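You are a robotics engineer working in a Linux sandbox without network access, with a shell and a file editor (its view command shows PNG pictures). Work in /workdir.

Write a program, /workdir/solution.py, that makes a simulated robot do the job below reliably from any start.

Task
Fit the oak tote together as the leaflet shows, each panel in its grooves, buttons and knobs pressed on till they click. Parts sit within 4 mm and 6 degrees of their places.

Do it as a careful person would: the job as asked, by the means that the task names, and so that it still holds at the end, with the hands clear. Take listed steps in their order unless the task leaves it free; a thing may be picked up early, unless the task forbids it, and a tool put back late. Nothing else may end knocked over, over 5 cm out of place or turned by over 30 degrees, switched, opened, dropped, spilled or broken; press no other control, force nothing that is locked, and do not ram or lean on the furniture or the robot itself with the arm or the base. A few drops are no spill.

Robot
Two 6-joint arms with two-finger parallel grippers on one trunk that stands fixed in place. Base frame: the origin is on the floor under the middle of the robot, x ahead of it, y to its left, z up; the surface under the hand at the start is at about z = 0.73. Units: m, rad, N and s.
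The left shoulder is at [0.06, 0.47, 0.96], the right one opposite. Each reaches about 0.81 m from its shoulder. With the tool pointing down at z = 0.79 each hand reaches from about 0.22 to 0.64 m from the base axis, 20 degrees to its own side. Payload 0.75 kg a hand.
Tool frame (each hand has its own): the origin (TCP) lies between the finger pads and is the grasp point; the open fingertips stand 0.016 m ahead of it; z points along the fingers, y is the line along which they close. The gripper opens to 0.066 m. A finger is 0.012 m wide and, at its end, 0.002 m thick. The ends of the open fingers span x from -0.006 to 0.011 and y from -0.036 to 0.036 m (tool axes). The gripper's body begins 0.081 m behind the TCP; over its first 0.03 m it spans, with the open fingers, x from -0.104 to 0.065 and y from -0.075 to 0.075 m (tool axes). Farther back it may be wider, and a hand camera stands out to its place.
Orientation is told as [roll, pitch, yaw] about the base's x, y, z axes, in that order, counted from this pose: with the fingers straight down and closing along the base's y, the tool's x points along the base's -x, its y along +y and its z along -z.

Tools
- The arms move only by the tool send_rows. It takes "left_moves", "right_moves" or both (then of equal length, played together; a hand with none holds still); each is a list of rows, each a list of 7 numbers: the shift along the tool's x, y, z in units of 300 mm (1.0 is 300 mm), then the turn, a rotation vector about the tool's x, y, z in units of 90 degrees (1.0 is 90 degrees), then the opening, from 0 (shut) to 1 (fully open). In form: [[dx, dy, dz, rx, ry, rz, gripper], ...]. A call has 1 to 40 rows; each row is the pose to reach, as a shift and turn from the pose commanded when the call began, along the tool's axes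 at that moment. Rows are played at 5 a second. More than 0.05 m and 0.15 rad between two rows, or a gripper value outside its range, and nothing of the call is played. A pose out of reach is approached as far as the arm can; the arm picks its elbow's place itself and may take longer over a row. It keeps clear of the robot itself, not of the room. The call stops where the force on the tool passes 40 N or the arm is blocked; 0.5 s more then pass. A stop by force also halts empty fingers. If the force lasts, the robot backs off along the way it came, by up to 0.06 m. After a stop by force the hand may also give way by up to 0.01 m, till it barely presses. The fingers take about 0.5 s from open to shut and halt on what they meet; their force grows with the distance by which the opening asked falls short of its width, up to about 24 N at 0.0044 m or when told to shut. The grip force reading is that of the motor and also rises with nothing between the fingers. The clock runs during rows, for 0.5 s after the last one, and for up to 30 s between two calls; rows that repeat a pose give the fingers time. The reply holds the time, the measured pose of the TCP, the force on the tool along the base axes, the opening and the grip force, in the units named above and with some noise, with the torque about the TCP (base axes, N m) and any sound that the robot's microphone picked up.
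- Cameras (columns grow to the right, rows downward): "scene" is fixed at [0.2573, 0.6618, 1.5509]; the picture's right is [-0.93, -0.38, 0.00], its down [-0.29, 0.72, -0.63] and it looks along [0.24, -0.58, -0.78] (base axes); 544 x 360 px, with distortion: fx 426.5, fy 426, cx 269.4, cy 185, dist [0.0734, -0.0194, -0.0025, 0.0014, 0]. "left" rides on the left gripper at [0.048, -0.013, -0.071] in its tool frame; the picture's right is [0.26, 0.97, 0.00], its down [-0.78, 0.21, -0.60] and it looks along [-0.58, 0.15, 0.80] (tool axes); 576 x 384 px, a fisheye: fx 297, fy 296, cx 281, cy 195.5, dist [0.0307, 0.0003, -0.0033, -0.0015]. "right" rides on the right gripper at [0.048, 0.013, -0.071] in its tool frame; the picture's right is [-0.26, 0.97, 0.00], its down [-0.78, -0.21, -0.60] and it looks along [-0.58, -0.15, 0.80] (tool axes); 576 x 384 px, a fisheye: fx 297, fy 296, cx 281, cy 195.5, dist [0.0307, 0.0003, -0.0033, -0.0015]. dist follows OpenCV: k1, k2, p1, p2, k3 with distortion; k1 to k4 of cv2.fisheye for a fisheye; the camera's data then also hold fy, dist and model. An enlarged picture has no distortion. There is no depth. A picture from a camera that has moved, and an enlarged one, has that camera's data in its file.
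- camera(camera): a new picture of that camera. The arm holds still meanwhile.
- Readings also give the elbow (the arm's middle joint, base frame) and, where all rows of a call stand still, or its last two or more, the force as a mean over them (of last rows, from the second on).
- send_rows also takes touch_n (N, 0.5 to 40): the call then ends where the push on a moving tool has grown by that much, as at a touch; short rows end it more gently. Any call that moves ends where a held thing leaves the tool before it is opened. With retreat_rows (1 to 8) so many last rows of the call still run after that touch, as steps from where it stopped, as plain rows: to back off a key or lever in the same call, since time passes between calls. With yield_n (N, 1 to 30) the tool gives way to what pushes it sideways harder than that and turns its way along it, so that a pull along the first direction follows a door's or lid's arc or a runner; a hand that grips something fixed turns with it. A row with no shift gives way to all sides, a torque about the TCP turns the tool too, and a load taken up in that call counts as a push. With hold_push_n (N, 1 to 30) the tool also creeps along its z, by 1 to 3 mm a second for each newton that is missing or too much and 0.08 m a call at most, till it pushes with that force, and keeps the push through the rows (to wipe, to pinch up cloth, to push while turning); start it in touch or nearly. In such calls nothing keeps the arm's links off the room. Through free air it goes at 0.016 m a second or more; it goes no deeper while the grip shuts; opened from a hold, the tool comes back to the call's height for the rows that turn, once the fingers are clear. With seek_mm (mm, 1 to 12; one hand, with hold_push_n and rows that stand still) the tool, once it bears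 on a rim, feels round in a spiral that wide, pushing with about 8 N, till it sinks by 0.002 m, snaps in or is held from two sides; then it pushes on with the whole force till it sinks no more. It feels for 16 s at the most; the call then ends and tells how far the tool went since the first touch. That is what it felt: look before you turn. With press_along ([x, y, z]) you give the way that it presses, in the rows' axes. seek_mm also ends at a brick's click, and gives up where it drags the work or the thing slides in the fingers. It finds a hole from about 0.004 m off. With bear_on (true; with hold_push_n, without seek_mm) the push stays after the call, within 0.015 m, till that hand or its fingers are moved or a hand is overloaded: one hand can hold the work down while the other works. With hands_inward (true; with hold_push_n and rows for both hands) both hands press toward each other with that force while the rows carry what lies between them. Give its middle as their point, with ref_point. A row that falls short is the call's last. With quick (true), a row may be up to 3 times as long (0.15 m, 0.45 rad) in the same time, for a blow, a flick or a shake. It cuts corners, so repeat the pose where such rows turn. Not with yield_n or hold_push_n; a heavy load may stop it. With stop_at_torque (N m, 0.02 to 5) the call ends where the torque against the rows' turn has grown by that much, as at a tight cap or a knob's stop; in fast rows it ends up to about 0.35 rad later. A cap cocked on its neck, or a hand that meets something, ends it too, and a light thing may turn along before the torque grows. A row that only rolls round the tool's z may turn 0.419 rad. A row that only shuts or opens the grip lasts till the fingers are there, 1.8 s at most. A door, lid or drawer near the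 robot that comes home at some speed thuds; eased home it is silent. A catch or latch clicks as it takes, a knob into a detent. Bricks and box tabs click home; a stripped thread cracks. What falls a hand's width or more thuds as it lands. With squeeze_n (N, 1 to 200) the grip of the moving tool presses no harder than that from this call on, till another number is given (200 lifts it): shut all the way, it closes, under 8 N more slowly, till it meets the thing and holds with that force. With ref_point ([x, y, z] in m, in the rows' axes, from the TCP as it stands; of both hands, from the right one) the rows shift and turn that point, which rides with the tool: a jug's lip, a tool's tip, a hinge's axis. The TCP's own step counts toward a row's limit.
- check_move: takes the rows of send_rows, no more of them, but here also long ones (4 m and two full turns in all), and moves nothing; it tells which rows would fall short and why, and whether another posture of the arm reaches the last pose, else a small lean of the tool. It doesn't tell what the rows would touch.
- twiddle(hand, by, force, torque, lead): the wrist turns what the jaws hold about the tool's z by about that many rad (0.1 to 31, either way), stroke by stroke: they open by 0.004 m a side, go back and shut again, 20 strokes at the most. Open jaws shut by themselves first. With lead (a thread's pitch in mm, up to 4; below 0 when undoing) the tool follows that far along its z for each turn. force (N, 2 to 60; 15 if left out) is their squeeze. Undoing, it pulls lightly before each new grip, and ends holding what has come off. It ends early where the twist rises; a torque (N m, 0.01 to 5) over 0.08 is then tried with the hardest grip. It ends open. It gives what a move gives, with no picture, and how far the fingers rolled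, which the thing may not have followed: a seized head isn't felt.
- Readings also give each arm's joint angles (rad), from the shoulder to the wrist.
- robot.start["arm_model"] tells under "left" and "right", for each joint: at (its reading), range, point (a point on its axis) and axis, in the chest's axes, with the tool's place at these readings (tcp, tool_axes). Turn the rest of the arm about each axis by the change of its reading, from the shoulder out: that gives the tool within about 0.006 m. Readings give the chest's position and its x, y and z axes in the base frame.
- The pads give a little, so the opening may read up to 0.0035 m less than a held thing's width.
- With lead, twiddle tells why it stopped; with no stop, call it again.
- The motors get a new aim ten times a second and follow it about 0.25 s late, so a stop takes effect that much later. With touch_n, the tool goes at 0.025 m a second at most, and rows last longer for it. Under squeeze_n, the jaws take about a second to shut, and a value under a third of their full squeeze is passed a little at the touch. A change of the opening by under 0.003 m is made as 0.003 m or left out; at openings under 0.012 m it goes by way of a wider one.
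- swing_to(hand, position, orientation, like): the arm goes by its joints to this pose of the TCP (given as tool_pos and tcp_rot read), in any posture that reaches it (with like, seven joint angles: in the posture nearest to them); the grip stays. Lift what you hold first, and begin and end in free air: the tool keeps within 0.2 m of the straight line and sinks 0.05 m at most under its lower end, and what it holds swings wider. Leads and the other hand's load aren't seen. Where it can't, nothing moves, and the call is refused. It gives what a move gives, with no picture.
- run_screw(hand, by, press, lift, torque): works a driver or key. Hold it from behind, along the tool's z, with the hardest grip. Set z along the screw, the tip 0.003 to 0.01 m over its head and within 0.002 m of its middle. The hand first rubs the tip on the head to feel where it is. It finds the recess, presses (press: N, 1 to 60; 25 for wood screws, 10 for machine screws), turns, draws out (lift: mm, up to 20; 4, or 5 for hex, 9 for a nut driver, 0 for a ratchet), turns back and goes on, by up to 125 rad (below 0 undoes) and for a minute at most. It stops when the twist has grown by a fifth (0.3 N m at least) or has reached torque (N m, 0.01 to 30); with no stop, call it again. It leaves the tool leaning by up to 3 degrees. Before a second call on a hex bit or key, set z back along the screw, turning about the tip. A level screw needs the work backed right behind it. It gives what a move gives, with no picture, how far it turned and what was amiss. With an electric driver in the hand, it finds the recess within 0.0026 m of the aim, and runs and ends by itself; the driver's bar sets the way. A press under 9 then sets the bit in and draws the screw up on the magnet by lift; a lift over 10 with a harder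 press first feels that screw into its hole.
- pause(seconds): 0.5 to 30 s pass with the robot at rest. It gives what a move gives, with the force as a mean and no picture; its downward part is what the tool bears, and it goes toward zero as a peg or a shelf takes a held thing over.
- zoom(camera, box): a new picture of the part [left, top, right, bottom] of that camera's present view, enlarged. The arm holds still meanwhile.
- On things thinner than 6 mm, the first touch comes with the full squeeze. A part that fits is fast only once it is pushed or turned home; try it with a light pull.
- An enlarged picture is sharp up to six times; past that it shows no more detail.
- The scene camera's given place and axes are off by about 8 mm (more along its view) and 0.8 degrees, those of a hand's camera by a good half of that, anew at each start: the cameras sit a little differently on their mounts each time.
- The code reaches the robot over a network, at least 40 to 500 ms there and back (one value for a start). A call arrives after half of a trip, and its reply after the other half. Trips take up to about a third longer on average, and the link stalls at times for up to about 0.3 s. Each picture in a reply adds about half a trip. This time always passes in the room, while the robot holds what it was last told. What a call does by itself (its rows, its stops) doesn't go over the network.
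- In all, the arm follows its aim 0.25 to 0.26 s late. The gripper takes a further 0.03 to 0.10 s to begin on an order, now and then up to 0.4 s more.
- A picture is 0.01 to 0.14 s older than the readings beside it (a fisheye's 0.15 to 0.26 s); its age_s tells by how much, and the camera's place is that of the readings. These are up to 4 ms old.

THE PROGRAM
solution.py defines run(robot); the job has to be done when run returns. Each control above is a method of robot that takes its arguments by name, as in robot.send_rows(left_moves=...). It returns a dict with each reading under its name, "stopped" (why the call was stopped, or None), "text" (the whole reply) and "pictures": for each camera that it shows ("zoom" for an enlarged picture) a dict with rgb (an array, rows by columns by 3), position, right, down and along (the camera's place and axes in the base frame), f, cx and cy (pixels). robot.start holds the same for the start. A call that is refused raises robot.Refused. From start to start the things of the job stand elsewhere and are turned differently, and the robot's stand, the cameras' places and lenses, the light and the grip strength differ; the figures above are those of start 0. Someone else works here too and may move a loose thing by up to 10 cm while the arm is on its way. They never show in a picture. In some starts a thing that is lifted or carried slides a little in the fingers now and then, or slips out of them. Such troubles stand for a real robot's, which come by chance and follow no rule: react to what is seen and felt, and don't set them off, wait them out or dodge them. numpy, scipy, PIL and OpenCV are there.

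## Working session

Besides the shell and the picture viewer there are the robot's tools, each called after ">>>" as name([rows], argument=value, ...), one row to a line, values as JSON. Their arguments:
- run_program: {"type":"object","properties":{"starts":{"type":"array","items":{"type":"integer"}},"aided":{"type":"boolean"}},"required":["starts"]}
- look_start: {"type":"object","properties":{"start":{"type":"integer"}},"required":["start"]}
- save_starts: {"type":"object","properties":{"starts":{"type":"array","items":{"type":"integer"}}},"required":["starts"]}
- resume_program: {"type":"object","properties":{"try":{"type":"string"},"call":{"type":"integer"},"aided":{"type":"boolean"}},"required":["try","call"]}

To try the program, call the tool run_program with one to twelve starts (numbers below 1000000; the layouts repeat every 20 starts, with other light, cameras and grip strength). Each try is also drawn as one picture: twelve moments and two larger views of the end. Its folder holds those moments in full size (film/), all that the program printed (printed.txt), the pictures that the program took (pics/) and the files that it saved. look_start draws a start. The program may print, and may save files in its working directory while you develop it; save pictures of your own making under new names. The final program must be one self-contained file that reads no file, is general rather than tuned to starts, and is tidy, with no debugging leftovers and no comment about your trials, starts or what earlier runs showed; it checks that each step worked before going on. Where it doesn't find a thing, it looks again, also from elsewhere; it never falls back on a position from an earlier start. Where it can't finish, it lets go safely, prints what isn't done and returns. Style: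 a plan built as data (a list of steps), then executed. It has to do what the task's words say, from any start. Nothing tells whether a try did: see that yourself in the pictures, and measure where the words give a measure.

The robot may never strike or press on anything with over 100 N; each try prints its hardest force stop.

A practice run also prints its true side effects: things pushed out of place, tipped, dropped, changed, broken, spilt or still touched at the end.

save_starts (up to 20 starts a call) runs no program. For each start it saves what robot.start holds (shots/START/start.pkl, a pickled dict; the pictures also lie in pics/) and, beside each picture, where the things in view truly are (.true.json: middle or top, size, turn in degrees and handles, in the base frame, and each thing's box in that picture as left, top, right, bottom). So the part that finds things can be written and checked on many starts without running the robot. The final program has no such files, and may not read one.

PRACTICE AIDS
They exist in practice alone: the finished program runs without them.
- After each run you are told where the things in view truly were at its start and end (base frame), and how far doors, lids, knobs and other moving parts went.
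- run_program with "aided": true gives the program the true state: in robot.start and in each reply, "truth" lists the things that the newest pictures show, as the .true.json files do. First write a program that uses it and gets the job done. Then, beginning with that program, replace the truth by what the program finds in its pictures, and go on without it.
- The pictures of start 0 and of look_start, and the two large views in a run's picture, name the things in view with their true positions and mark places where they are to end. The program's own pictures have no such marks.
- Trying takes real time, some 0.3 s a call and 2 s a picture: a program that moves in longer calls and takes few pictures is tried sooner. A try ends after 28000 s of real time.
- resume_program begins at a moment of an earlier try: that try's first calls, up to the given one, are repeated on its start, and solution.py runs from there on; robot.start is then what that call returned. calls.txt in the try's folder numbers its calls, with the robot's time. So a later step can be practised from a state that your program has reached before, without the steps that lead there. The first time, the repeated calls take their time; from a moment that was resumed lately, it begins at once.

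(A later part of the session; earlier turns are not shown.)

```bash
cd /workdir && cat src/e_arm.py src/f_room.py
```

```text
# --------------------------------------------------------------------------------------
# One arm: its calibration, its motions and its camera
# --------------------------------------------------------------------------------------
class Trouble(Exception):
    """A step did not go as planned."""


SAG = np.array([[0, -9, 5, 0, 0, 0], [0, 55, 0, 0, 50, 0]]) * 1e-3      # rad a joint gives: fixed, per metre of lever
STICK = np.array([[3, 6, 5.5, 4, 3.5, 4], [0, 11, 0, 0, 0, 0]]) * 1e-3   # rad it trails its command, likewise
GIVE = np.array([0, 2.4, 3.0, 10, 10, 0]) * 1e-3                         # rad it gives for each N m
HOVER = 2.2 * MM


def camera_mount(side):
    axes = np.array([[0.256 * side, -0.7755, -0.577], [0.9667, 0.206 * side, 0.152 * side], [0, -0.5967, 0.8025]])
    return pose(nearest_rotation(axes), (0.0483, -0.0128 * side, -0.0712))


class Arm:
    """Postures q are joint readings; poses are where the tool truly is, as far as the calibration knows."""

    def __init__(self, robot, name):
        self.robot, self.name, self.side = robot, name, 1 if name == "left" else -1
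        self.chain = Chain(robot.start["arm_model"][name], np.array(robot.start["chest position"]))
        self.errors = np.zeros(12)
        self.told_mount = self.mount = camera_mount(self.side)
        self.lens = Picture(robot.start["pictures"][name])
        self.opening = FULL_GAP
        self.partner, self.held, self.hold, self.snaps = None, None, None, 0
        self.note(robot.start)
        self.rest()

    def note(self, reply):
        self.reply = reply
        turn = Rotation.from_euler("xyz", reply[self.name + "_tcp_rot"]).as_matrix() @ TOOL_DOWN
        self.q = self.chain.solve(pose(turn, reply[self.name + "_tool_pos"]))
        self.gap = reply[self.name + "_finger_gap"]

    def rest(self):
        """Takes the present posture as the wanted one, after a call that ended on its own terms."""
        self.want, self.drive, self.trim = self.q, np.zeros(6), np.zeros(6)
        self.aim = self.command(self.q)

    def command(self, q):
        """The pose to ask for so that the joints, with their sag and friction, come to rest at q."""
        lever = -self.chain.jacobian(q)[2]
        stick = STICK[0] + STICK[1] * np.abs(lever)
        return self.chain.tool(q + self.trim - SAG[0] - SAG[1] * lever + stick * self.drive)

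    def footing(self):
        return twist(self.errors[:6], self.chain.shoulder)

    def tool(self, q=None):
        return self.footing() @ self.chain.tool((self.q if q is None else q) + self.errors[6:])

    def posture(self, T):
        return self.chain.solve(inv(self.footing()) @ T) - self.errors[6:]

    def room(self, T):
        return self.chain.room(self.posture(T))

    def boxes(self, q, gap=None, load=True):
        fore, tool, _ = self.chain.frames(q + self.errors[6:])
        hand = hand_boxes(max(self.gap, self.opening) if gap is None else gap)
        if load and self.held:
            hand += self.held.shape.bulk.at(self.hold)
        return hand.at(self.footing() @ tool) + FOREARM.bulk.at(self.footing() @ fore)

    def solids(self, q):
        """The hand and forearm, as things that hide others."""
        fore, tool, _ = self.chain.frames(q + self.errors[6:])
        fore, tool = self.footing() @ fore, self.footing() @ tool
        return [(BODY, tool), (FOREARM, fore)] + [(FINGERS[k], tool @ shift(y=(k - 0.5) * self.gap)) for k in (0, 1)]

    def send(self, aims):
        """Plays commanded poses, one a row, and tells why the call was stopped, if it was."""
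        aims = [blend(A, B, share) for A, B in zip([self.aim, *aims], aims)
                for share in shares(max(norm((B - A)[:3, 3]) / 0.048, turn_between(A, B) / 0.145))]
        if len(aims) > 40:
            return self.send(aims[:len(aims) // 2]) or self.send(aims[len(aims) // 2:])
        steps = inv(self.aim) @ np.array(aims)
        rows = np.column_stack([steps[:, :3, 3] / 0.3, rotvec(steps) / (math.pi / 2),
                                np.full(len(steps), self.opening / FULL_GAP)])
        try:
            self.note(self.robot.send_rows(**{self.name + "_moves": rows.tolist()}))
        except self.robot.Refused as refusal:
            self.want, self.drive = self.q, np.zeros(6)
            raise Trouble(f"a move of the {self.name} hand was refused: {refusal}")
        self.aim = aims[-1]
        if self.held:
            self.held.T = self.tool() @ self.hold
        self.snaps += any("snap" in line or "click" in line for line in self.reply["text"].split("\n") if "heard" in line)
        stopped = self.reply["stopped"] or ("out of reach" if "out of reach" in self.reply["text"] else None)
        if stopped:
            self.rest()
        return stopped

    def follow(self, path, pace, learn=0.5):
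        """Runs through the postures with a soft start and a softer end; `pace` is the longest row at each."""
        pace, path = np.broadcast_to(pace, len(path)), np.vstack([self.want, path])
        T = self.chain.tool(path)
        lengths = np.maximum(np.linalg.norm(np.diff(T[:, :3, 3], axis=0), axis=1), 0.33 * turn_between(T[1:], T[:-1]))
        run = np.r_[0, np.cumsum(np.maximum(lengths, 0.25 * np.abs(np.diff(path, axis=0)).max(1)) + 1e-9)]
        done, aims = 0.0, []
        while done < run[-1]:
            done = min(run[-1], done + min(np.interp(done, run[1:], pace), 6 * MM + done, 0.45 * (run[-1] - done) + 0.6 * MM))
            q = np.array([np.interp(done, run, path[:, j]) for j in range(6)])
            self.drive = np.clip(self.drive + (q - self.want) / 2e-3, -1, 1)
            self.want = q
            aims.append(self.command(q))
        stopped = self.send(aims + aims[-1:])
        self.trim += learn * (self.want - self.q)
        return stopped

    def straight(self, *poses):
        """Postures along straight lines from the wanted pose through the given ones."""
        out, last = [], self.tool(self.want)
        for T in poses:
            out += [blend(last, T, share) for share in shares(max(norm((T - last)[:3, 3]) / 0.008, turn_between(T, last) / 0.04))]
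            last = T
        return self.posture(np.array(out))

    def slide(self, *poses, pace=0.012, learn=0.5):
        path = self.straight(*poses)
        if self.chain.room(path).min() < -0.16 or np.abs(np.diff(np.vstack([self.want, path]), axis=0)).max() > 0.6:
            raise Trouble(f"the {self.name} hand cannot go straight there")
        return self.follow(path, pace, learn)

    def steps_to(self, T, point):
        """Joint steps that bring a point of the tool to its place at T, without and with the turn, and the rates."""
        tool = self.tool()
        here = apply(tool, point)
        J = lever_to(tool[:3, 3], here) @ self.chain.jacobian(self.q + self.errors[6:])
        miss = np.r_[apply(T, point) - here, rotvec(T @ inv(tool))]
        return np.r_[np.linalg.solve(J[:3, :3], miss[:3]), 0, 0, 0], np.linalg.solve(J, miss), J

    def edge_in(self, T, point, tolerance, turn):
        """Works the joints against their friction till the shoulder alone would lower a point of the tool to its
        place at T. `tolerance` is a matrix that scales a level miss to the miss allowed."""
        push, ramp = np.zeros(6), np.zeros(6)
        for attempt in range(16):
            step, full, J = self.steps_to(T, point)
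            rates = J[:2, [0, 2]] - np.outer(J[:2, 1], J[2, [0, 2]]) / J[2, 1]
            misses = tolerance @ rates * step[[0, 2]] / (1 + (attempt / 12) ** 2)
            height = -step[1] * J[2, 1] - step[2] * J[2, 2]
            turned = turn_between(T, self.tool()) > turn * (1 + attempt / 5)
            if height < -1.5 * MM or not turned and norm(misses.sum(1)) < 1 and 0.6 * MM < height < 4 * MM:
                return
            step = full if turned else step
            step[1] += HOVER / J[2, 1]
            size = np.linalg.norm(misses, axis=0)
            on = np.r_[size[0] > 0.5, not 0.9 * MM < height < 3.6 * MM, size[1] > 0.5, np.abs(step[3:]) > 0.4 * turn]
            ramp = np.where(np.sign(step) * on == push, np.minimum(ramp + 0.25, 1.5), 0)
            push = np.sign(step) * on
            self.drive, self.want = push * (0.7 + ramp), self.q + step * on
            if self.send([self.command(self.want)] * 2):
                return

    def plunge(self, T, point, depth):
        """Lowers a point of the tool by the shoulder alone, gently; tells how far below its place at T it got."""
        start, rate = self.q, self.steps_to(T, point)[2][2, 1]
        sunk = lambda: apply(T, point)[2] - apply(self.tool(), point)[2]
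        way, self.drive = depth - sunk(), np.eye(6)[1]
        for extra in (0, 3 * MM, 6 * MM):
            stages = (1, 1) if extra else (0.25, 0.5, 0.75, 1, 1)
            if self.send([self.command(start - self.drive * s * (way + extra) / rate) for s in stages]):
                break
            if sunk() > depth - MM:
                break
        self.want = self.q
        return sunk()

    def bear_down(self, T, point, most, done):
        """Pushes a point of the tool down along the upright line through its place at T, harder step by step, till
        `done` accepts its height above that place or the force reaches `most`; then eases off."""
        height = lambda: apply(self.tool(), point)[2] - apply(T, point)[2]
        lever = -self.steps_to(T, point)[2][2]
        self.drive = np.sign(lever) * (np.abs(lever) > 0.04)
        for force in np.arange(2, most + 1, 2.0):
            q = self.posture(moved(T, UP * height())) + GIVE * lever * force
            if self.send([self.command(q)] * 2) or done(height()):
                break
        self.want, self.drive = self.q, np.zeros(6)
        self.send([blend(self.aim, self.command(self.q), share) for share in (0.5, 1, 1)])

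    def grip(self, opening, rows=4):
        self.opening = float(np.clip(opening, 0, FULL_GAP))
        return self.send([self.aim] * rows)

    def picture(self, points=None, margin=0.01):
        """A whole picture, or an enlarged one that takes in the points with a margin about them."""
        if points is None:
            data = self.robot.camera(camera=self.name)["pictures"][self.name]
        else:
            P = apply(inv(self.tool() @ self.mount), np.reshape(points, (-1, 3)))
            depth = np.maximum(P[:, 2:], 0.5 * np.linalg.norm(P, axis=1, keepdims=True))
            lo, hi = ((P[:, :2] - margin) / depth).min(0), ((P[:, :2] + margin) / depth).max(0)
            (u, v), half = (lo + hi) / 2, min((hi - lo).max() / 2, 1.1)
            ends = self.lens.pixels([[u - half, v, 1], [u + half, v, 1]])
            left = int(np.clip(ends[0, 0], 0, self.lens.w - 100))
            right = int(np.clip(ends[1, 0], left + 100, self.lens.w))
            row = int(np.clip(ends[:, 1].mean(), 12, self.lens.h - 12))
            data = self.robot.zoom(camera=self.name, box=[left, row - 10, right, row + 10])["pictures"]["zoom"]
        pic = Picture(data)
        pic.arm, pic.gap, pic.q = self, self.gap, self.chain.solve(pic.told @ inv(self.told_mount))
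        self.correct(pic)
        pic.screens += [(shape, inv(pic.T) @ T) for shape, T in in_view(pic, self.partner.solids(self.partner.q))]
        if self.held:
            self.held.T = self.tool(pic.q) @ self.hold
        return pic

    def correct(self, pic):
        pic.T = self.tool(pic.q) @ self.mount
        pic.screens = [(FINGERS[k], inv(self.mount) @ shift(y=(k - 0.5) * pic.gap)) for k in (0, 1)]

    def find_mount(self, pics):
        """Finds where the camera sits on the hand from the fingers' edges in its pictures."""
        for pic in pics:
            pic.T, pic.screens = self.told_mount, []
        starts = pose(None, np.array(list(itertools.product((-5, 0, 5), (-5, 0, 5), (-9, -4.5, 0, 4.5, 9)))) * MM)
        found = fit_from(starts, pics, [(finger_edges(pics[0].gap), np.eye(4))], [], self.told_mount[:3, 3], spread(2.5, 0.5), 100)
        self.mount = inv(found.motion) @ self.told_mount
        for pic in pics:
            self.correct(pic)


class Calibration:
    """Finds both arms' errors from sightings of level landmarks on the mat, and the landmarks' places with them."""

    def __init__(self, arms):
        self.arms, self.landmarks, self.sightings = arms, [], []

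    def add(self, pic, landmark, found, seen):
        if landmark not in self.landmarks:
            self.landmarks.append(landmark)
        tcp = pic.arm.tool(pic.q)[:3, 3]
        cov = carried(np.linalg.inv(found.info + np.linalg.inv(spread(50, 10))), found.pivot, tcp) + spread(0.25, 0.06)
        self.sightings.append((pic.arm, pic.q, landmark, inv(pic.T) @ seen, np.linalg.inv(cov)))

    def solve(self):
        """The unknowns are each arm's footing and joint offsets, the mat's height and each landmark's place on it."""
        deviations = np.r_[[6 * MM] * 3, 0.4 * DEG, 0.4 * DEG, 0.2 * DEG, [0.7 * DEG] * 3, 2 * DEG, 2.5 * DEG, 4 * DEG]
        free = np.ones(1 + 3 * len(self.landmarks))
        prior = np.r_[deviations, deviations, free] ** -2.0
        for _ in range(6):
            H, g = np.diag(prior), -prior * np.r_[self.arms[0].errors, self.arms[1].errors, 0 * free]
            for arm, q, landmark, seen, info in self.sightings:
                tool, k, n = arm.tool(q), 12 * self.arms.index(arm), 25 + 3 * self.landmarks.index(landmark)
                r = untwist(tool @ arm.mount @ seen @ inv(landmark.T), tool[:3, 3])
                J = np.zeros((6, len(prior)))
                J[:, k:k + 6] = lever_to(arm.chain.shoulder, tool[:3, 3])
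                J[:, k + 6:k + 12] = arm.chain.jacobian(q + arm.errors[6:])
                J[:, [n, n + 1, 24, n + 2]] = -lever_to(landmark.T[:3, 3], tool[:3, 3])[:, [0, 1, 2, 5]]
                W = J.T @ info / math.sqrt(1 + r @ info @ r / 30)
                H += W @ J
                g -= W @ r
            step = np.linalg.solve(H, g)
            for k, arm in enumerate(self.arms):
                arm.errors = arm.errors + step[12 * k:12 * k + 12]
            for landmark, (x, y, yaw) in zip(self.landmarks, step[25:].reshape(-1, 3)):
                landmark.T = upright(landmark.T[:3, 3] + (x, y, step[24]), yaw_of(landmark.T) + yaw)


# --------------------------------------------------------------------------------------
# The room: what stands where, and ways through it
# --------------------------------------------------------------------------------------
TABLE = 0.73
UP = EZ
NEVER = 1e3
PITCHED = 13 * DEG   # the angle between the fingers and a line of sight that passes well ahead of them
STRIDE = np.array([0.6, 0.6, 0.45, 0.2, 0.25, 0.12])   # metres that the hand sweeps for a radian of each joint
TRUNK = Boxes.between([[(-0.3, -0.5, -0.175), (0.118, 0.5, -0.115)], [(-0.1, -0.08, -0.13), (0.08, 0.08, 0.04)]])
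UNSURVEYED = Boxes.between([[(0.2, -1, 0), (1.2, 1, TABLE + 0.21)], [(0.66, -1, 0), (1.2, 1, 1.1)]])


def looking(arm, target, distance, heading, tilt, roll=0.0):
    """Tool poses from which the camera sees the target between the fingers; `tilt` is counted from straight down."""
    sight = about(2, heading) @ about(1, -tilt) @ TOOL_DOWN @ about(2, roll)
    R = sight @ about(1, PITCHED)
    return pose(R, target - sight[:, :, 2] * distance[:, None] - R @ arm.mount[:3, 3])


class Room:
    def __init__(self, robot):
        self.arms = left, right = [Arm(robot, "left"), Arm(robot, "right")]
        left.partner, right.partner = right, left
        self.things, self.mat, self.table = [], None, TABLE
        self.trunk = sum((TRUNK.at(shift(*arm.chain.shoulder)) for arm in self.arms), Boxes())
        self.furniture, self.fringe = UNSURVEYED, Boxes()

    def idle(self):
        return [arm for arm in self.arms if not arm.held]

    def holder(self):
        return next((arm for arm in self.arms if arm.held), None)

    def all(self, kind):
        return [thing for thing in self.things if thing.kind == kind]

    def standing(self, without=()):
        return [thing for thing in self.things if thing not in without and all(thing is not a.held for a in self.arms)]

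    def support(self, point):
        """The height of the board, mat or table under a point."""
        for board in self.all("base") + self.all("stand") + [self.mat]:
            if (np.abs(apply(inv(board.T), point)[:2]) < board.shape.extent.max(0)[:2]).all():
                return board.T[2, 3]
        return self.table

    def bodies(self, without=()):
        return sum((thing.shape.bulk.at(thing.T) for thing in self.standing(without)), self.furniture)

    def obstacles(self, arm=None, without=()):
        """All that `arm` must keep clear of; with no arm, all but the arms."""
        boxes = self.bodies(without) + self.trunk + self.fringe
        if arm:
            other = arm.partner
            boxes += other.boxes(other.q, load=other.held not in without)
        return boxes

    def solids(self, without=()):
        """The things that may hide something from a camera."""
        return [thing.solid() for thing in self.things if thing not in without]

    def way_up(self, thing, least):
        """How far a part has to be lifted to come free of all that stands about it."""
        rises = np.arange(least, 0.17, 0.01)
        gaps = thing.shape.bulk.at(moved(thing.T, np.outer(rises, UP))).gap(self.bodies([thing]))
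        return rises[np.argmax(gaps > 2 * MM)]

    def free_spots(self, thing, obstacles):
        """Roomy places, well apart and near to both hands: what bears each, the point, and a cost for the crowding."""
        tops, found = [self.mat] + self.all("stand") * (thing.kind in TINTS), []
        for top in tops:
            hx, hy = top.shape.extent.max(0)[:2] - 0.022
            points = apply(top.T, list(itertools.product(np.arange(-hx, hx, 0.01), np.arange(-hy, hy, 0.01), [0])))
            above = obstacles.bounds()[0][:, 2] + obstacles.bounds()[1][:, 2] > top.T[2, 3] + 3 * MM
            clear = Boxes.between([(0, 0, 0), (0, 0, 0.1)]).at(pose(None, points)).gap(Boxes(obstacles.T[above], obstacles.half[above]), 0.08)
            far = np.max([np.linalg.norm((points - arm.chain.shoulder)[:, :2], axis=1) for arm in self.arms], 0)
            found += [(max(d, 0.57) - 2.5 * c, top, p, 2 - c / 0.04) for p, c, d in zip(points, clear, far) if c > 0.028]
        spots = []
        for _, top, point, crowded in sorted(found, key=first):
            if len(spots) < 12 and all(norm(point - spot[1]) > 0.04 for spot in spots):
                spots.append((top, point, crowded))
        return spots

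    def bears(self, top, thing, T):
        """For each pose, whether the thing would lie wholly on that top and clear of all else."""
        boxes = thing.shape.bulk.at(inv(top.T) @ T)
        centres, halves = boxes.bounds()
        others = sum((one.shape.bulk.at(inv(top.T) @ one.T) for one in self.standing([thing, top])), Boxes())
        return ((np.abs(centres) + halves)[..., :2] < top.shape.extent.max(0)[:2]).all((-1, -2)) & (boxes.gap(others) > 0.012)

    def ways_out(self, arm, q):
        """Postures with the hand higher up, drawn back along its fingers, or drawn in toward its shoulder."""
        T = arm.tool(q)
        inward = unit((arm.chain.shoulder - T[:3, 3]) * (1, 1, 0))
        shifts = [UP * up - T[:3, 2] * back + inward * drawn for up in (0, 0.02, 0.05, 0.1, 0.17)
                  for back, drawn in ((0, 0), (0.025, 0), (0.06, 0), (0.12, 0), (0, 0.04), (0, 0.1))]
        options = arm.posture(moved(T, np.array(shifts[1:])))
        return options[(arm.chain.room(options) > -0.06) & (np.abs(options - q).max(1) < 1.5)]

    def route(self, arm, goal, margin, samples):
        """Postures that lead to the goal with the margin kept, or as much of it as the ends allow; or None."""
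        ends, obstacles, rng = np.array([arm.want, goal]), self.obstacles(arm), np.random.default_rng(samples)
        room_at_ends = arm.boxes(ends).gap(obstacles)

        def free(q):
            allowed = (room_at_ends + 0.15 * cdist(q * STRIDE, ends * STRIDE)).min(1)
            return arm.boxes(q).gap(obstacles, margin) > np.minimum(margin, allowed) - 1.5 * MM

        def line(a, b):
            return np.linspace(a, b, 2 + int(norm((b - a) * STRIDE) / 0.008))

        nodes = np.vstack([self.ways_out(arm, q) for q in ends] + [ends])
        a, b = rng.choice(nodes, (2, samples))
        mixed = a + (b - a) * rng.random((samples, 6)) + rng.normal(size=(samples, 6)) * rng.random((samples, 1)) * 0.12 / STRIDE
        nodes = np.vstack([nodes[:-2], mixed[arm.chain.room(mixed) > 0]])
        nodes = np.vstack([ends, nodes[free(nodes)]])
        costs, tried = cdist(nodes * STRIDE, nodes * STRIDE) ** 1.3, set()
        for _ in range(60 + samples):
            before = dijkstra(costs, indices=1, return_predecessors=True)[1]
            way = [0]
            while way[-1] > 1 or len(way) == 1:
                way.append(before[way[-1]])
            if way[-1] != 1:
                return None
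            for i, j in zip(way, way[1:]):
                if (i, j) not in tried and not free(line(nodes[i], nodes[j])).all():
                    costs[i, j] = costs[j, i] = 0
                    break
                tried.add((i, j))
            else:
                corners = nodes[way]
                path = [corners[:1]]
                while len(corners) > 1:
                    k = next(k for k in range(len(corners) - 1, 0, -1) if k == 1 or free(line(corners[0], corners[k])).all())
                    path.append(line(corners[0], corners[k])[1:])
                    corners = corners[k:]
                return np.vstack(path)
        return None

    def go(self, arm, T):
        """Takes the hand to a pose by a free way, the slower the nearer it passes to anything."""
        if arm.room(T) < -0.14:
            raise Trouble(f"out of the {arm.name} hand's reach")
        paths = (self.route(arm, arm.posture(T), margin * MM, samples) for margin, samples in ((20, 40), (14, 200), (8, 400)))
        path = next((path for path in paths if path is not None), None)
        if path is None:
            raise Trouble(f"no free way for the {arm.name} hand")
        gaps = ndimage.minimum_filter1d(arm.boxes(path).gap(self.obstacles(arm), 0.035), 7)
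        stopped = arm.follow(path, np.maximum(gaps, 0.012))
        if stopped:
            raise Trouble(f"the {arm.name} hand was stopped: {stopped}")

    def set_opening(self, arm, opening):
        """Opens or narrows empty fingers, after drawing them clear of whatever they stand beside."""
        if arm.held or abs(opening - arm.opening) < MM:
            return
        q, obstacles = np.vstack([arm.want, self.ways_out(arm, arm.want)]), self.obstacles(arm)
        gaps = np.min([arm.boxes(q, gap).gap(obstacles, 0.015) for gap in np.linspace(arm.gap, opening, 5)], 0)
        best = np.argmax(gaps - 0.01 * np.linalg.norm((q - q[0]) * STRIDE, axis=1))
        if best:
            self.go(arm, arm.tool(q[best]))
        arm.grip(opening, 2)

    def park(self, arm):
        T = pose(about(2, -0.3 * arm.side) @ TOOL_DOWN, (0.3, 0.47 * arm.side, 1.05))
        if norm(arm.tool()[:3, 3] - T[:3, 3]) > 0.03:
            self.go(arm, T)

    def make_way(self, arm, poses):
        """Sends the other arm home if it stands near where this one is going."""
        other = arm.partner
        if arm.boxes(arm.posture(np.array(poses))).gap(other.boxes(other.q), 0.06).min() < 0.05:
            self.park(other)

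    def watch(self, arm, points, poses, along):
        """Puts this arm's camera where it sees the points roughly along a line, clear of the working hand, which will
        pass through `poses`. Tells whether there is such a place."""
        worker, target = arm.partner, np.mean(points, 0)
        grid = np.array(list(itertools.product((0.17, 0.22, 0.28, 0.35, 0.43), np.arange(-12, 12) * 15 * DEG,
                                               np.arange(25, 80, 10) * DEG)))
        T = np.concatenate([arm.tool(arm.want)[None], looking(arm, target, *grid.T)])
        q, cameras = arm.posture(T), T @ arm.mount
        rays, sight = target - cameras[:, :3, 3], T[:, :3, :3] @ about(1, -PITCHED)[:, 2]
        length, rays = np.linalg.norm(rays, axis=1), unit(rays)
        cost = 3 - 3 * (unit(rays[:, :2]) @ along[:2]) ** 2 + (length / 0.25) ** 2 + 4 * (rays[:, 2] + 0.55) ** 2
        cost += 0.1 * np.sum((q - arm.want) ** 2, 1) + 0.7 * (np.arange(len(T)) > 0)
        cost[(arm.chain.room(q) < 0.08) | (np.sum(rays * sight, 1) < 0.97)] = NEVER
        order = np.argsort(cost)[:min(150, (cost < NEVER).sum())]
        passing = worker.boxes(worker.posture(np.array(poses)), FULL_GAP)
        obstacles = self.obstacles(arm) + Boxes(passing.T.reshape(-1, 4, 4), np.tile(passing.half, (len(poses), 1)))
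        solids, best = self.solids() + worker.solids(worker.q), (NEVER, None)
        for k in order[arm.boxes(q[order], FULL_GAP).gap(obstacles) > 0.028] if len(order) else ():
            if cost[k] < best[0]:
                best = min(best, (cost[k] + 6 * hidden(cameras[k, :3, 3], np.array(points), solids).mean(), k))
        if best[1]:
            self.set_opening(arm, FULL_GAP)
            self.go(arm, T[best[1]])
        return best[1] is not None

    def viewpoint(self, arm, target, distance, heading, tilt, roll=0.0):
        """The free tool pose nearest to the wish from which the camera looks at the target."""
        grid = np.array(list(itertools.product((0, 0.03, 0.06, 0.1, 0.15, 0.2), np.arange(-6, 7) * 15 * DEG,
                                               np.arange(-3, 6) * 10 * DEG)))
        T = looking(arm, target, *(grid + (distance, heading, tilt)).T, roll)
        q = arm.posture(T)
        cost = np.sum((grid / (0.06, 30 * DEG, 15 * DEG)) ** 2, 1)
        order = [k for k in np.argsort(cost) if arm.chain.room(q[k]) > 0.1]
        obstacles = self.obstacles(arm)
        for part in np.array_split(order, 1 + len(order) // 30):
            free = part[arm.boxes(q[part], None if arm.held else FULL_GAP).gap(obstacles) > 0.025] if len(part) else []
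            if len(free):
                return T[free[0]]
        return None
```

```bash
cd /workdir && sleep 120; cat tmp/dry_a.txt tmp/dry_b.txt | cut -c1-250 | tail -80
```

```text
1 75s 5: L(0,55)t45 REST[301  63 756] R(0,35)t25 >
16 86s 2: L(0,35)t55 > room0.05 | 6: R(0,25)t25 > drop59 gap1.8 | 8: R(0,0)t15 > drop34 | 13: L(0,12)t20^ REST[340  75 758] R(0,12)t20^ > | 15: L(0,8)t65^ REST[340  75 758]lean R(0,12)t20^ >
```

```bash
cd /workdir && sleep 150; cat tmp/dry_a.txt tmp/dry_b.txt | cut -c1-450 | tail -80; cat x_run.py; cat x_hooks.py | head -120
```

```text
1 75s 5: L(0,55)t45 REST[301  63 756] R(0,35)t25 >
3 93s 1: R(0,122)t65 room0.03 > | 6: R(14,25)t15 > drop52 | 13: L(0,12)t0 REST[346  24 758] R(0,12)t0 > | 15: L(0,12)t40^ REST[346  24 758] R(0,12)t0 > | 16: R(0,0)t90 skew[-12.   0.]^ > gap2.1
12 82s 0: FETCH corner post R(0,55)t55 skew[-12.   0.] REST[341 -68 755] L(0,65)t78 PASS(0,122)t45 > | 4: L(0,55)t102 PASS(0,14)t140 PASS(0,35)t25 > | 6: R(28,0)t65 PASS(-14,16)t55 > drop34 room0.10 | 15: L(0,12)t40^ REST[341 -68 739] R(0,12)t0 > | 18: !! near knob: no grasp brings a knob to its place !! near knob: no grasp brings a knob to its place !! near knob: no grasp brings a knob to its place FAIL
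16 86s 2: L(0,35)t55 > room0.05 | 6: R(0,25)t25 > drop59 gap1.8 | 8: R(0,0)t15 > drop34 | 13: L(0,12)t20^ REST[340  75 758] R(0,12)t20^ > | 15: L(0,8)t65^ REST[340  75 758]lean R(0,12)t20^ >
19 65s 2: L(0,55)t45 > room0.07 | 5: L(0,55)t55 REST[348 -59 756] R(0,35)t25 > | 6: R(-14,0)t0 PASS(46,22)t67 > drop59 room0.03 | 8: R(-14,25)t15 > drop52 | 10: R(0,16)t45 > drop24 room0.09 | 13: L(0,12)t0 REST[359 -19 739] R(0,12)t0 > | 15: L(0,12)t40^ REST[348 -59 739] R(0,12)t0 >
7 70s 5: L(0,35)t45 REST[350  96 756] R(0,35)t25 > | 6: R(14,16)t15 PASS(-28,16)t55 > drop34 room0.09 | 7: R(0,16)t45 > drop24 | 13: L(0,12)t0^ REST[350  96 739] R(0,12)t30^ > | 15: L(0,12)t30^ REST[350  96 739] R(0,12)t30^ >
def run(robot):
    import json
    cfg=json.load(open('/workdir/cfg.json')); ROB[0]=robot=Proxy(robot)
    if cfg.get('resume'):
        job=undump(cfg['resume'],robot); robot.n=int(os.path.basename(cfg['resume'])[:-4]); job.__dict__={'drawn':0,'in_doubt':None,**job.__dict__}; job.failures.clear()
    else:
        job=Job(robot)
    try:
        if cfg.get('exec'): exec(open('/workdir/'+cfg['exec']).read(),globals(),{'job':job}); return
        if not job.tote: job.look_over()
        todo=lambda:[PLAN[k] for k in cfg['steps'] if PLAN[k].name not in job.home]
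        while todo(): job.do(todo()[0])
        checkpoint(job,'end')
        if len(job.home)==len(PLAN): job.finish()
        say('DONE',stamp()); builtins.print('DONE',stamp(),NTR)
    except Exception: say(traceback.format_exc()); builtins.print('EXC',stamp(),NTR,traceback.format_exc()[-90:])
@hook(Hands,'locate')
def _(old,s,thing,pics,*a,**k):
    f=old(s,thing,pics,*a,**k)
    if thing is not pics[0].arm.held:
        n=show('take',pics[0],[(thing.shape,f.motion@thing.T)],s.room.solids([thing])); say(f'  see v{n}',tw(untwist(f.motion,thing.middle())),f'{f.score:.2f}/{f.support:.0f}')
    else: HOLDS.append(f)
    return f
HOLDS=[]
@hook(Hands,'find_hold')
def _(old,s,arm,pics,ways):
    h=arm.hold; HOLDS.clear()
    if ways>1 and len(pics)==1: os.makedirs('holds',exist_ok=True); dump((s,arm,pics),f'holds/{NSH[0]+1}.pkl')
    r=old(s,arm,pics,ways); n=0
    if ways>1 and len(pics)==1: n=show('hold',pics[0],[arm.held.solid()])
    if ways>1 or slip(h,arm.hold)>.5: say(f'  hold v{n}','own' if pics[-1].arm is arm else 'side' if len(pics)==1 else 'both','SLIP'*int(slip(h,arm.hold)>1),tw(untwist(arm.hold@inv(h),PINCH)),*[f'{f.score:.2f}/{f.worth:.0f}' for f in (HOLDS[0],HOLDS[-1])],f'gap {arm.gap*1e3:.1f}')
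    return r
@hook(Hands,'pick')
def _(old,s,arm,thing,G,c):
    say(stamp(),'pick',arm.name,thing.kind,np.round(thing.T[:3,3]*1e3),gname(G),np.round(rotvec(c.skew)[[0,2]]/DEG) if c.askew else '','^'*(c.higher>0)+'|'*(c.slack<.009),f'room {arm.room(c.tool(thing.T@G)):.2f}'); return old(s,arm,thing,G,c)
@hook(Arm,'grip')
def _(old,s,o,*a):
    if o==0: say('  shut',tw(untwist(s.tool()@inv(s.tool(s.want)),s.tool()[:3,3])),brief(s))
    return old(s,o,*a)
@hook(Hands,'hand_over')
def _(old,s,arm,G,place):
    say(stamp(),'hand over from',arm.name,gname(G),'at',np.round(place[:3,3]*1e3)); return old(s,arm,G,place)
@hook(Hands,'sight')
def _(old,s,arm,thing):
    T=thing.T; p=thing.middle()
    try: old(s,arm,thing)
    finally: say(stamp(),'sight',thing.kind,(thing.middle()-p)*1e3,f'{turn_between(T,thing.T)/DEG:.0f}deg tilt {math.acos(min(1,thing.T[2,2]))/DEG:.0f}',FITS[-1])
FITS=['']
_best_fit=best_fit
def best_fit(pics,solids,kind,*a,**k):
    score,T=_best_fit(pics,solids,kind,*a,**k)
    if sys._getframe(1).f_code.co_name in('sight','measure') and len(pics)>1:
        FITS.append(f'{score:.2f} v{[show(kind,p,[(SHAPES[kind],T)],solids) for p in pics]}')
    return score,T
@hook(Job,'measure')
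def _(old,s,step):
    r=None
    try: r=old(s,step); return r
    finally: say(stamp(),'measure',None if r is None else tw(untwist(r)),FITS[-1],'clicked'*step.clicks*(step.name in s.tote and s.tote[step.name].clicked))
@hook(Fitting,'reckon')
def _(old,s,pics,pivot):
    T=s.job.tote['base'].T; shown=old(s,pics,pivot); os.makedirs('looks',exist_ok=True); s.pics=pics
    things=[s.thing]+s.mates+[p for p in s.job.tote.values() if p not in s.mates]
    ns=[show(s.step.name,pic,[t.solid() for t in things],s.room.solids(things)) for pic in pics]
    dump(s,f'looks/{ns[0]}.pkl'); s.pics=None
    say(f'  look v{ns}','miss',*(s.misses()*1e3),'rot',rotvec(inv(s.goal())@s.thing.T)/DEG,'sc',np.round(np.array(list(shown.values()))*100).astype(int),'tote',tw(untwist(s.job.tote['base'].T@inv(T),pivot))[:3],brief(s.arm))
    Fitting.now=s; return shown
def now(arm): return (*(Fitting.now.misses()*1e3),) if arm.held else ()
@hook(Arm,'edge_in')
def _(old,s,T,point,*a):
    n=ROB[0].n; old(s,T,point,*a); say('  edged',ROB[0].n-n,*now(s),tw(untwist(s.tool()@inv(T),apply(T,point))),brief(s))
@hook(Arm,'plunge')
def _(old,s,T,point,*a):
    n=ROB[0].n; r=old(s,T,point,*a); say('  plunged',ROB[0].n-n,*now(s),brief(s)); return r
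@hook(Arm,'bear_down')
def _(old,s,T,point,most,done):
    log=[]; f0=np.array(s.reply[s.name+'_contact_force']); rec=[]
    def spy(h):
        d=(apply(s.tool(),point)-apply(T,point))*1e3; log.append(f"{d[0]:.1f},{d[1]:.1f},{d[2]:.1f}:{s.reply[s.name+'_contact_force'][2]-f0[2]:.0f}"+'*'*s.snaps)
        rec.append((s.chain.solve(s.aim),s.q,s.reply[s.name+'_contact_force'],s.chain.jacobian(s.q))); return done(h)
    old(s,T,point,most,spy); say('  bore',*log); pickle.dump(rec,open(f'bore{ROB[0].n}.pkl','wb'))
@hook(Fitting,'seat')
def _(old,s):
    n=ROB[0].n; r=old(s); say('  seated',ROB[0].n-n,*((s.misses()+np.outer(s.heights,UP))*1e3),brief(s.arm)); return r
@hook(Fitting,'run')
def _(old,s):
    say(stamp(),'fit',s.arm.name,gname(shift(*-s.goal()[:3,3])@s.tool_at(0)),f'drop {s.drop*1e3:.0f} room {s.arm.room(s.tool_at(s.drop)):.2f}'); return old(s)
@hook(Hands,'set_down')
def _(old,s,arm,place,r):
    say(stamp(),'set down',arm.name,'at',np.round(place[:3,3]*1e3),'lying'*int(r[2,2]<.5),'lean'*int(turn_between(place,r)>.1)); return old(s,arm,place,r)
@hook(Hands,'push')
def _(old,s,thing,most,done):
    say(stamp(),'push',thing.kind,most); return old(s,thing,most,done)
@hook(Hands,'let_go')
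def _(old,s,arm):
    T=arm.tool()@arm.hold; say('  let go at',T[:3,3]*1e3,rotvec(T@inv(upright((0,0,0),yaw_of(T))))[:2]/DEG,brief(arm)); return old(s,arm)
@hook(Job,'look_over')
def _(old,s):
    old(s); report(s)
LASTSTEP=[None]
@hook(Job,'do')
def _(old,s,step):
    if step is not LASTSTEP[0]: say('STEP',PLAN.index(step),step.name,stamp())
    LASTSTEP[0]=step; checkpoint(s,step.name); return old(s,step)
@hook(Search,'find_missing')
def _(old_,s):
    room=s.room; m=missing(room); old=list(room.things)
    try: old_(s)
    finally:
        if m and len(m)<5: say(stamp(),'searched',m,'found',[(t.kind,np.round(t.middle()*1e3),round(math.acos(min(1,t.T[2,2]))/DEG)) for t in room.things if t not in old])
@hook(Job,'find_tote')
def _(old,s):
    T=s.tote['base'].T; old(s); say(stamp(),'found tote',tw(untwist(s.tote['base'].T@inv(T),T[:3,3])))
@hook(Hands,'drag')
def _(old,s,t,w): say(stamp(),'DRAG'); old(s,t,w)
import sys
NTR=[0]
def print(*a): say('PRINT',stamp(),*a); NTR[0]+=1
```

```bash
cd /workdir && cat t_dry.py; cat t_why.py; cat src/b_kin.py
```

```text
# dry run of the plan with an ideal robot: t_dry.py [-v] N...
from off import *
import time, load
V='-v' in sys.argv; LOG=[]
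def note(*a): LOG.append(' '.join(map(str,a)))
def follow(s,path,pace=0,learn=0):
    s.q=s.want=np.atleast_2d(path)[-1]
    if s.held: s.held.T=s.tool()@s.hold
Arm.follow=follow
def grip(s,o,rows=0): s.opening=o; s.gap=o if o else s.pinch
Hands.read_grooves=lambda *a:None
Arm.grip=grip
Arm.picture=lambda s,*a,**k:None
Hands.inspect=lambda s,arm,**k:True; Fitting.look=lambda *a:None
Hands.check_hold=lambda s,arm:None
class F: score=1; motion=np.eye(4)
Hands.locate=lambda *a,**k:F
def sight(s,arm,thing):
    for d,sw,t in((.3,0,20),(.19,-40,28),(.19,40,28)):
        b=math.atan2(*(thing.middle()-arm.chain.shoulder)[1::-1]); T=s.room.viewpoint(arm,thing.middle(),d,b+sw*arm.side*DEG,t*DEG)
        if T is None: note('NOVIEW'); continue
        s.room.set_opening(arm,FULL_GAP); s.room.make_way(arm,[T]); s.room.go(arm,T)
    thing.checked=True
Hands.sight=sight
@hook(Hands,'take')
def _(old,s,arm,thing,G,d,c=PLAIN): arm.pinch=HANDLING[thing.kind].width(G); return old(s,arm,thing,G,d,c)
def enter(s,which): s.arm.slide(s.tool_at(s.heights[which[0]]+9*MM)); s.arm.slide(s.tool_at(s.heights[which[0]]-5*MM))
Fitting.enter=enter; Fitting.press=Fitting.seat
def sure(s,step): s.tote[step.name].T=s.tote['base'].T@step.place; s.home.add(step.name)
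Job.make_sure=sure
def short(G): z=G[:3,2]; p=apply(G,PINCH)*1e3; return f'({p[0]:.0f},{p[2]:.0f})t{math.degrees(math.acos(-z[2])):.0f}'
@hook(Hands,'pick')
def _(old,s,arm,thing,G,c):
    r=arm.room(c.tool(thing.T@G)); note(('FETCH '+thing.kind+' ' if job.fetched else '')+arm.name[0].upper()+short(G)+(f' skew{np.round(rotvec(c.skew)[[0,2]]/DEG)}' if c.skew[1,1]<1 else '')+('^' if c.higher else '')+('|' if c.slack<.009 else '')+(f' room{r:.2f}' if r<.05 else '')); return old(s,arm,thing,G,c)
@hook(Hands,'hand_over')
def _(old,s,arm,G,p): note('PASS'+short(G)); return old(s,arm,G,p)
@hook(Hands,'set_down')
def _(old,s,arm,p,r): note(f'REST{np.round(r[:3,3]*1e3).astype(int)}'+('lying' if r[2,2]<.5 else '')+('lean' if turn_between(p,r)>.1 else '')); return old(s,arm,p,r)
@hook(Fitting,'run')
def _(old,s):
    r=min(s.arm.room(s.tool_at(h)) for h in (s.drop,s.step.rise+.012)); g=s.arm.boxes(s.arm.posture(s.tool_at(s.drop)),HANDLING[s.step.kind].opening(inv(s.arm.hold)),False).gap(s.room.obstacles())
    old(s); note('>'+(f' drop{s.drop*1e3:.0f}' if s.drop else '')+(f' room{r:.2f}' if r<.1 else '')+(f' gap{g*1e3:.1f}' if g<.003 else '')+('' if s.watcher else ' NOWATCH')); return True
Job.find_tote=lambda s:note('!! DRAWN')
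load.print=lambda *a:note('!!',*a)
for n in map(int,[a for a in sys.argv[1:] if a!='-v']):
    job,base=undump(f'tmp/found{n}.pkl'); job.home=set(); job.drawn=0; job.fetched=job.astray=job.in_doubt=None; job.moves,job.failures,job.presses=Counter(),Counter(),Counter(); job.room.fringe=FRINGE.at(job.room.mat.T); t=time.time(); out=[]
    for th in job.room.things: th.checked=th.placed=th.clicked=False; th.judged=None; th.signs=np.zeros(4)
    for a in job.room.arms: a.snaps=0; a.partner=job.room.arms[a.side>0]
    for k,step in enumerate(PLAN):
        LOG.clear()
        try:
            while step.name not in job.home: job.do(step)
        except Trouble as e: dump((job,step),f'tmp/fail{n}.pkl'); out.append(f'{k}: '+' '.join(LOG[:3])+' FAIL'); break
        line=' '.join(LOG)
        if V or any(w in line for w in('!!','drop','room','REST','NO','gap','skew')) or line.count('PASS')>1: out.append(f'{k}: {line}')
    print(n,f'{time.time()-t:.0f}s',' | '.join(out),flush=True)
# t_why.py file x y : why grasps of the part near (x,y) fail
from off import *
np.set_printoptions(precision=1,suppress=True)
def why(room,t,top=6):
    how=HANDLING[t.kind]; obs=[('trunk',room.trunk),('table',Boxes(room.furniture.T[:1],room.furniture.half[:1])),('mat',Boxes(room.furniture.T[1:2],room.furniture.half[1:2])),('leaflet',Boxes(room.furniture.T[2:],room.furniture.half[2:]))]+[(o.kind+str(np.round(o.T[:2,3]*1e3)),o.shape.bulk.at(o.T)) for o in room.standing([t])]
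    print(t.kind,t.middle()*1e3,'axis',t.T[:3,2],'yaw',yaw_of(t.T)/DEG)
    for arm in room.arms:
        tools=t.T@how.G
        q=arm.posture(np.array([tools, backed(tools, STANDOFF)]+[moved(tools,UP*how.lift)])); r=arm.chain.room(q).min(0); res=[]
        for k in np.flatnonzero(r>-0.2):
            b=arm.boxes(q[:,k],how.opening,False); g=[(b.gap(o).min(),n) for n,o in obs]; g,n=min(g)
            ob=dict(obs)[n]; which=int(np.argmin([Boxes(b.T[:,i:i+1],b.half[i:i+1]).gap(ob).min() for i in range(len(b.half))]))
            res.append((min(r[k]*30,g*1e3),gname(how.G[k]),f'room {r[k]:.2f} ptp {np.ptp(q[:,k],axis=0).max():.2f} gap {g*1e3:.1f} {n} box{which}'))
        for x in sorted(res,reverse=True)[:top]: print('  ',arm.name,*x[1:])
if __name__=='__main__':
    a=sys.argv[1:]
    for f,x,y in zip(a[::3],a[1::3],a[2::3]):
        room=undump(f'tmp/{f}.pkl')[0].room
        why(room,min([t for t in room.things if t.kind in KIT],key=lambda t:norm(t.middle()[:2]*1e3-(float(x),float(y)))),4)


# --------------------------------------------------------------------------------------
# Kinematics of one arm (waist, shoulder, elbow, ball wrist) and distances between boxes
# --------------------------------------------------------------------------------------
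JOINTS = [0, 1, 3, 4, 5, 6]


class Chain:
    """All methods take arrays of postures or poses as well as single ones."""

    def __init__(self, model, chest):
        at = np.array(model["at"])[JOINTS]
        points = np.array(model["point"])[JOINTS] + chest
        axes = unit(np.array(model["axis"])[JOINTS])
        self.range = np.array(model["range"])[JOINTS]
        self.shoulder = points[1]
        self.upper, self.fore = norm(points[2] - points[1]), norm(points[4] - points[2])
        self.hand = norm(np.array(model["tcp"]) + chest - points[4])
        self.crank = math.asin(np.dot(np.cross(EZ, unit(points[2] - points[1])), axes[1])) - at[1]
        self.sense = float(np.sign(axes[0][2]))

    def frames(self, q):
        """Poses of the forearm (at the elbow) and of the tool, and the six joints' axes."""
        q = np.asarray(q, float)
        R0 = about(2, self.sense * q[..., 0])
        R1 = R0 @ about(1, q[..., 1] + self.crank)
        R2 = R0 @ about(1, q[..., 1] + q[..., 2])
        R3 = R2 @ about(2, self.sense * q[..., 3])
        R4 = R3 @ about(1, q[..., 4])
        R5 = R4 @ about(2, self.sense * q[..., 5])
        elbow = self.shoulder + R1[..., 2] * self.upper
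        tcp = elbow + R2[..., 2] * self.fore + R5[..., 2] * self.hand
        axes = [R0[..., 2] * self.sense, R0[..., 1], R0[..., 1], R2[..., 2] * self.sense, R3[..., 1],
                R4[..., 2] * self.sense]
        return pose(R2, elbow), pose(R5, tcp), np.stack(axes, -2)

    def tool(self, q):
        return self.frames(q)[1]

    def jacobian(self, q):
        """How each joint moves the tool: shift of the TCP and turn, in base axes."""
        fore, tool, axes = self.frames(q)
        wrist = tool[:3, 3] - tool[:3, 2] * self.hand
        points = np.array([self.shoulder, self.shoulder, fore[:3, 3], wrist, wrist, wrist])
        return np.vstack([np.cross(axes, tool[:3, 3] - points).T, axes.T])

    def solve(self, T):
        """Joint angles for tool poses; a pose beyond reach gives a straight elbow."""
        w = T[..., :3, 3] - self.hand * T[..., :3, 2] - self.shoulder
        a, b = self.upper, self.fore
        d = np.clip(np.linalg.norm(w, axis=-1), 0.05, a + b - 1e-9)
        bend = math.pi - np.arccos((a * a + b * b - d * d) / (2 * a * b))
        lean = (np.arctan2(np.hypot(w[..., 0], w[..., 1]), w[..., 2])
                - np.arccos((a * a + d * d - b * b) / (2 * a * d)))
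        heading = np.arctan2(w[..., 1], w[..., 0])
        M = np.swapaxes(about(2, heading) @ about(1, lean + bend), -1, -2) @ T[..., :3, :3]
        return np.stack([heading * self.sense, lean - self.crank, bend + self.crank,
                         np.arctan2(M[..., 1, 2], M[..., 0, 2]) * self.sense, np.arccos(np.clip(M[..., 2, 2], -1, 1)),
                         np.arctan2(M[..., 2, 1], -M[..., 2, 0]) * self.sense], -1)

    def room(self, q):
        """The angle left, less a reserve, to a straight elbow or wrist, or to a joint's end, where it reads -0.08."""
        ends = np.minimum(q - self.range[:, 0], self.range[:, 1] - q).min(-1) - 0.04
        return np.min([ends, 2 * ends, q[..., 2] - self.crank - 0.22, q[..., 4] - 0.22], 0)


class Boxes:
    """Oriented boxes: poses T (..., n, 4, 4) and half sizes (n, 3)."""

    def __init__(self, T=np.zeros((0, 4, 4)), half=np.zeros((0, 3))):
        self.T, self.half = T, half

    @staticmethod
    def between(corners):
        """From pairs of lowest and highest corners."""
        corners = np.array(corners, float).reshape(-1, 2, 3)
        return Boxes(pose(None, corners.mean(1)), np.abs(corners[:, 1] - corners[:, 0]) / 2)

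    def at(self, T):
        return Boxes(T[..., None, :, :] @ self.T, self.half)

    def __add__(self, other):
        lead = np.broadcast_shapes(self.T.shape[:-3], other.T.shape[:-3])
        return Boxes(np.concatenate([np.broadcast_to(b.T, lead + b.T.shape[-3:]) for b in (self, other)], -3),
                     np.vstack([self.half, other.half]))

    def bounds(self):
        return self.T[..., :3, 3], (np.abs(self.T[..., :3, :3]) @ self.half[..., None])[..., 0]

    def gap(self, fixed, most=0.03):
        """Least distance (up to `most`) to the fixed boxes, for each placing of these boxes."""
        flat = Boxes(self.T.reshape((-1,) + self.T.shape[-3:]), self.half)
        (c, e), (fc, fe) = flat.bounds(), fixed.bounds()
        out = np.full(len(c), most)
        near = np.ones(c.shape[:2] + (len(fc),), bool)
        for k in range(3):
            near &= np.abs(c[:, :, None, k] - fc[:, k]) < e[:, :, None, k] + (fe[:, k] + most)
        m, i, j = np.nonzero(near)
        if len(m):
            X = inv(fixed.T)[j] @ flat.T[m, i]
            R, t, a, b = X[:, :3, :3], X[:, :3, 3], fixed.half[j], self.half[i]
            Q = np.abs(R)
            best = np.maximum((np.abs(t) - a - np.einsum("nij,nj->ni", Q, b)).max(1),
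                              (np.abs(np.einsum("nij,ni->nj", R, t)) - b - np.einsum("nij,ni->nj", Q, a)).max(1))
            nxt, prv = [1, 2, 0], [2, 0, 1]
            across = (np.abs(t[:, prv, None] * R[:, nxt] - t[:, nxt, None] * R[:, prv])
                      - a[:, nxt, None] * Q[:, prv] - a[:, prv, None] * Q[:, nxt]
                      - b[:, None, nxt] * Q[:, :, prv] - b[:, None, prv] * Q[:, :, nxt])
            size = np.sqrt(np.maximum(1 - R * R, 1e-9))
            np.minimum.at(out, m, np.maximum(best, np.where(size > 0.05, across / size, -1).max((1, 2))))
        return out.reshape(self.T.shape[:-3])
```

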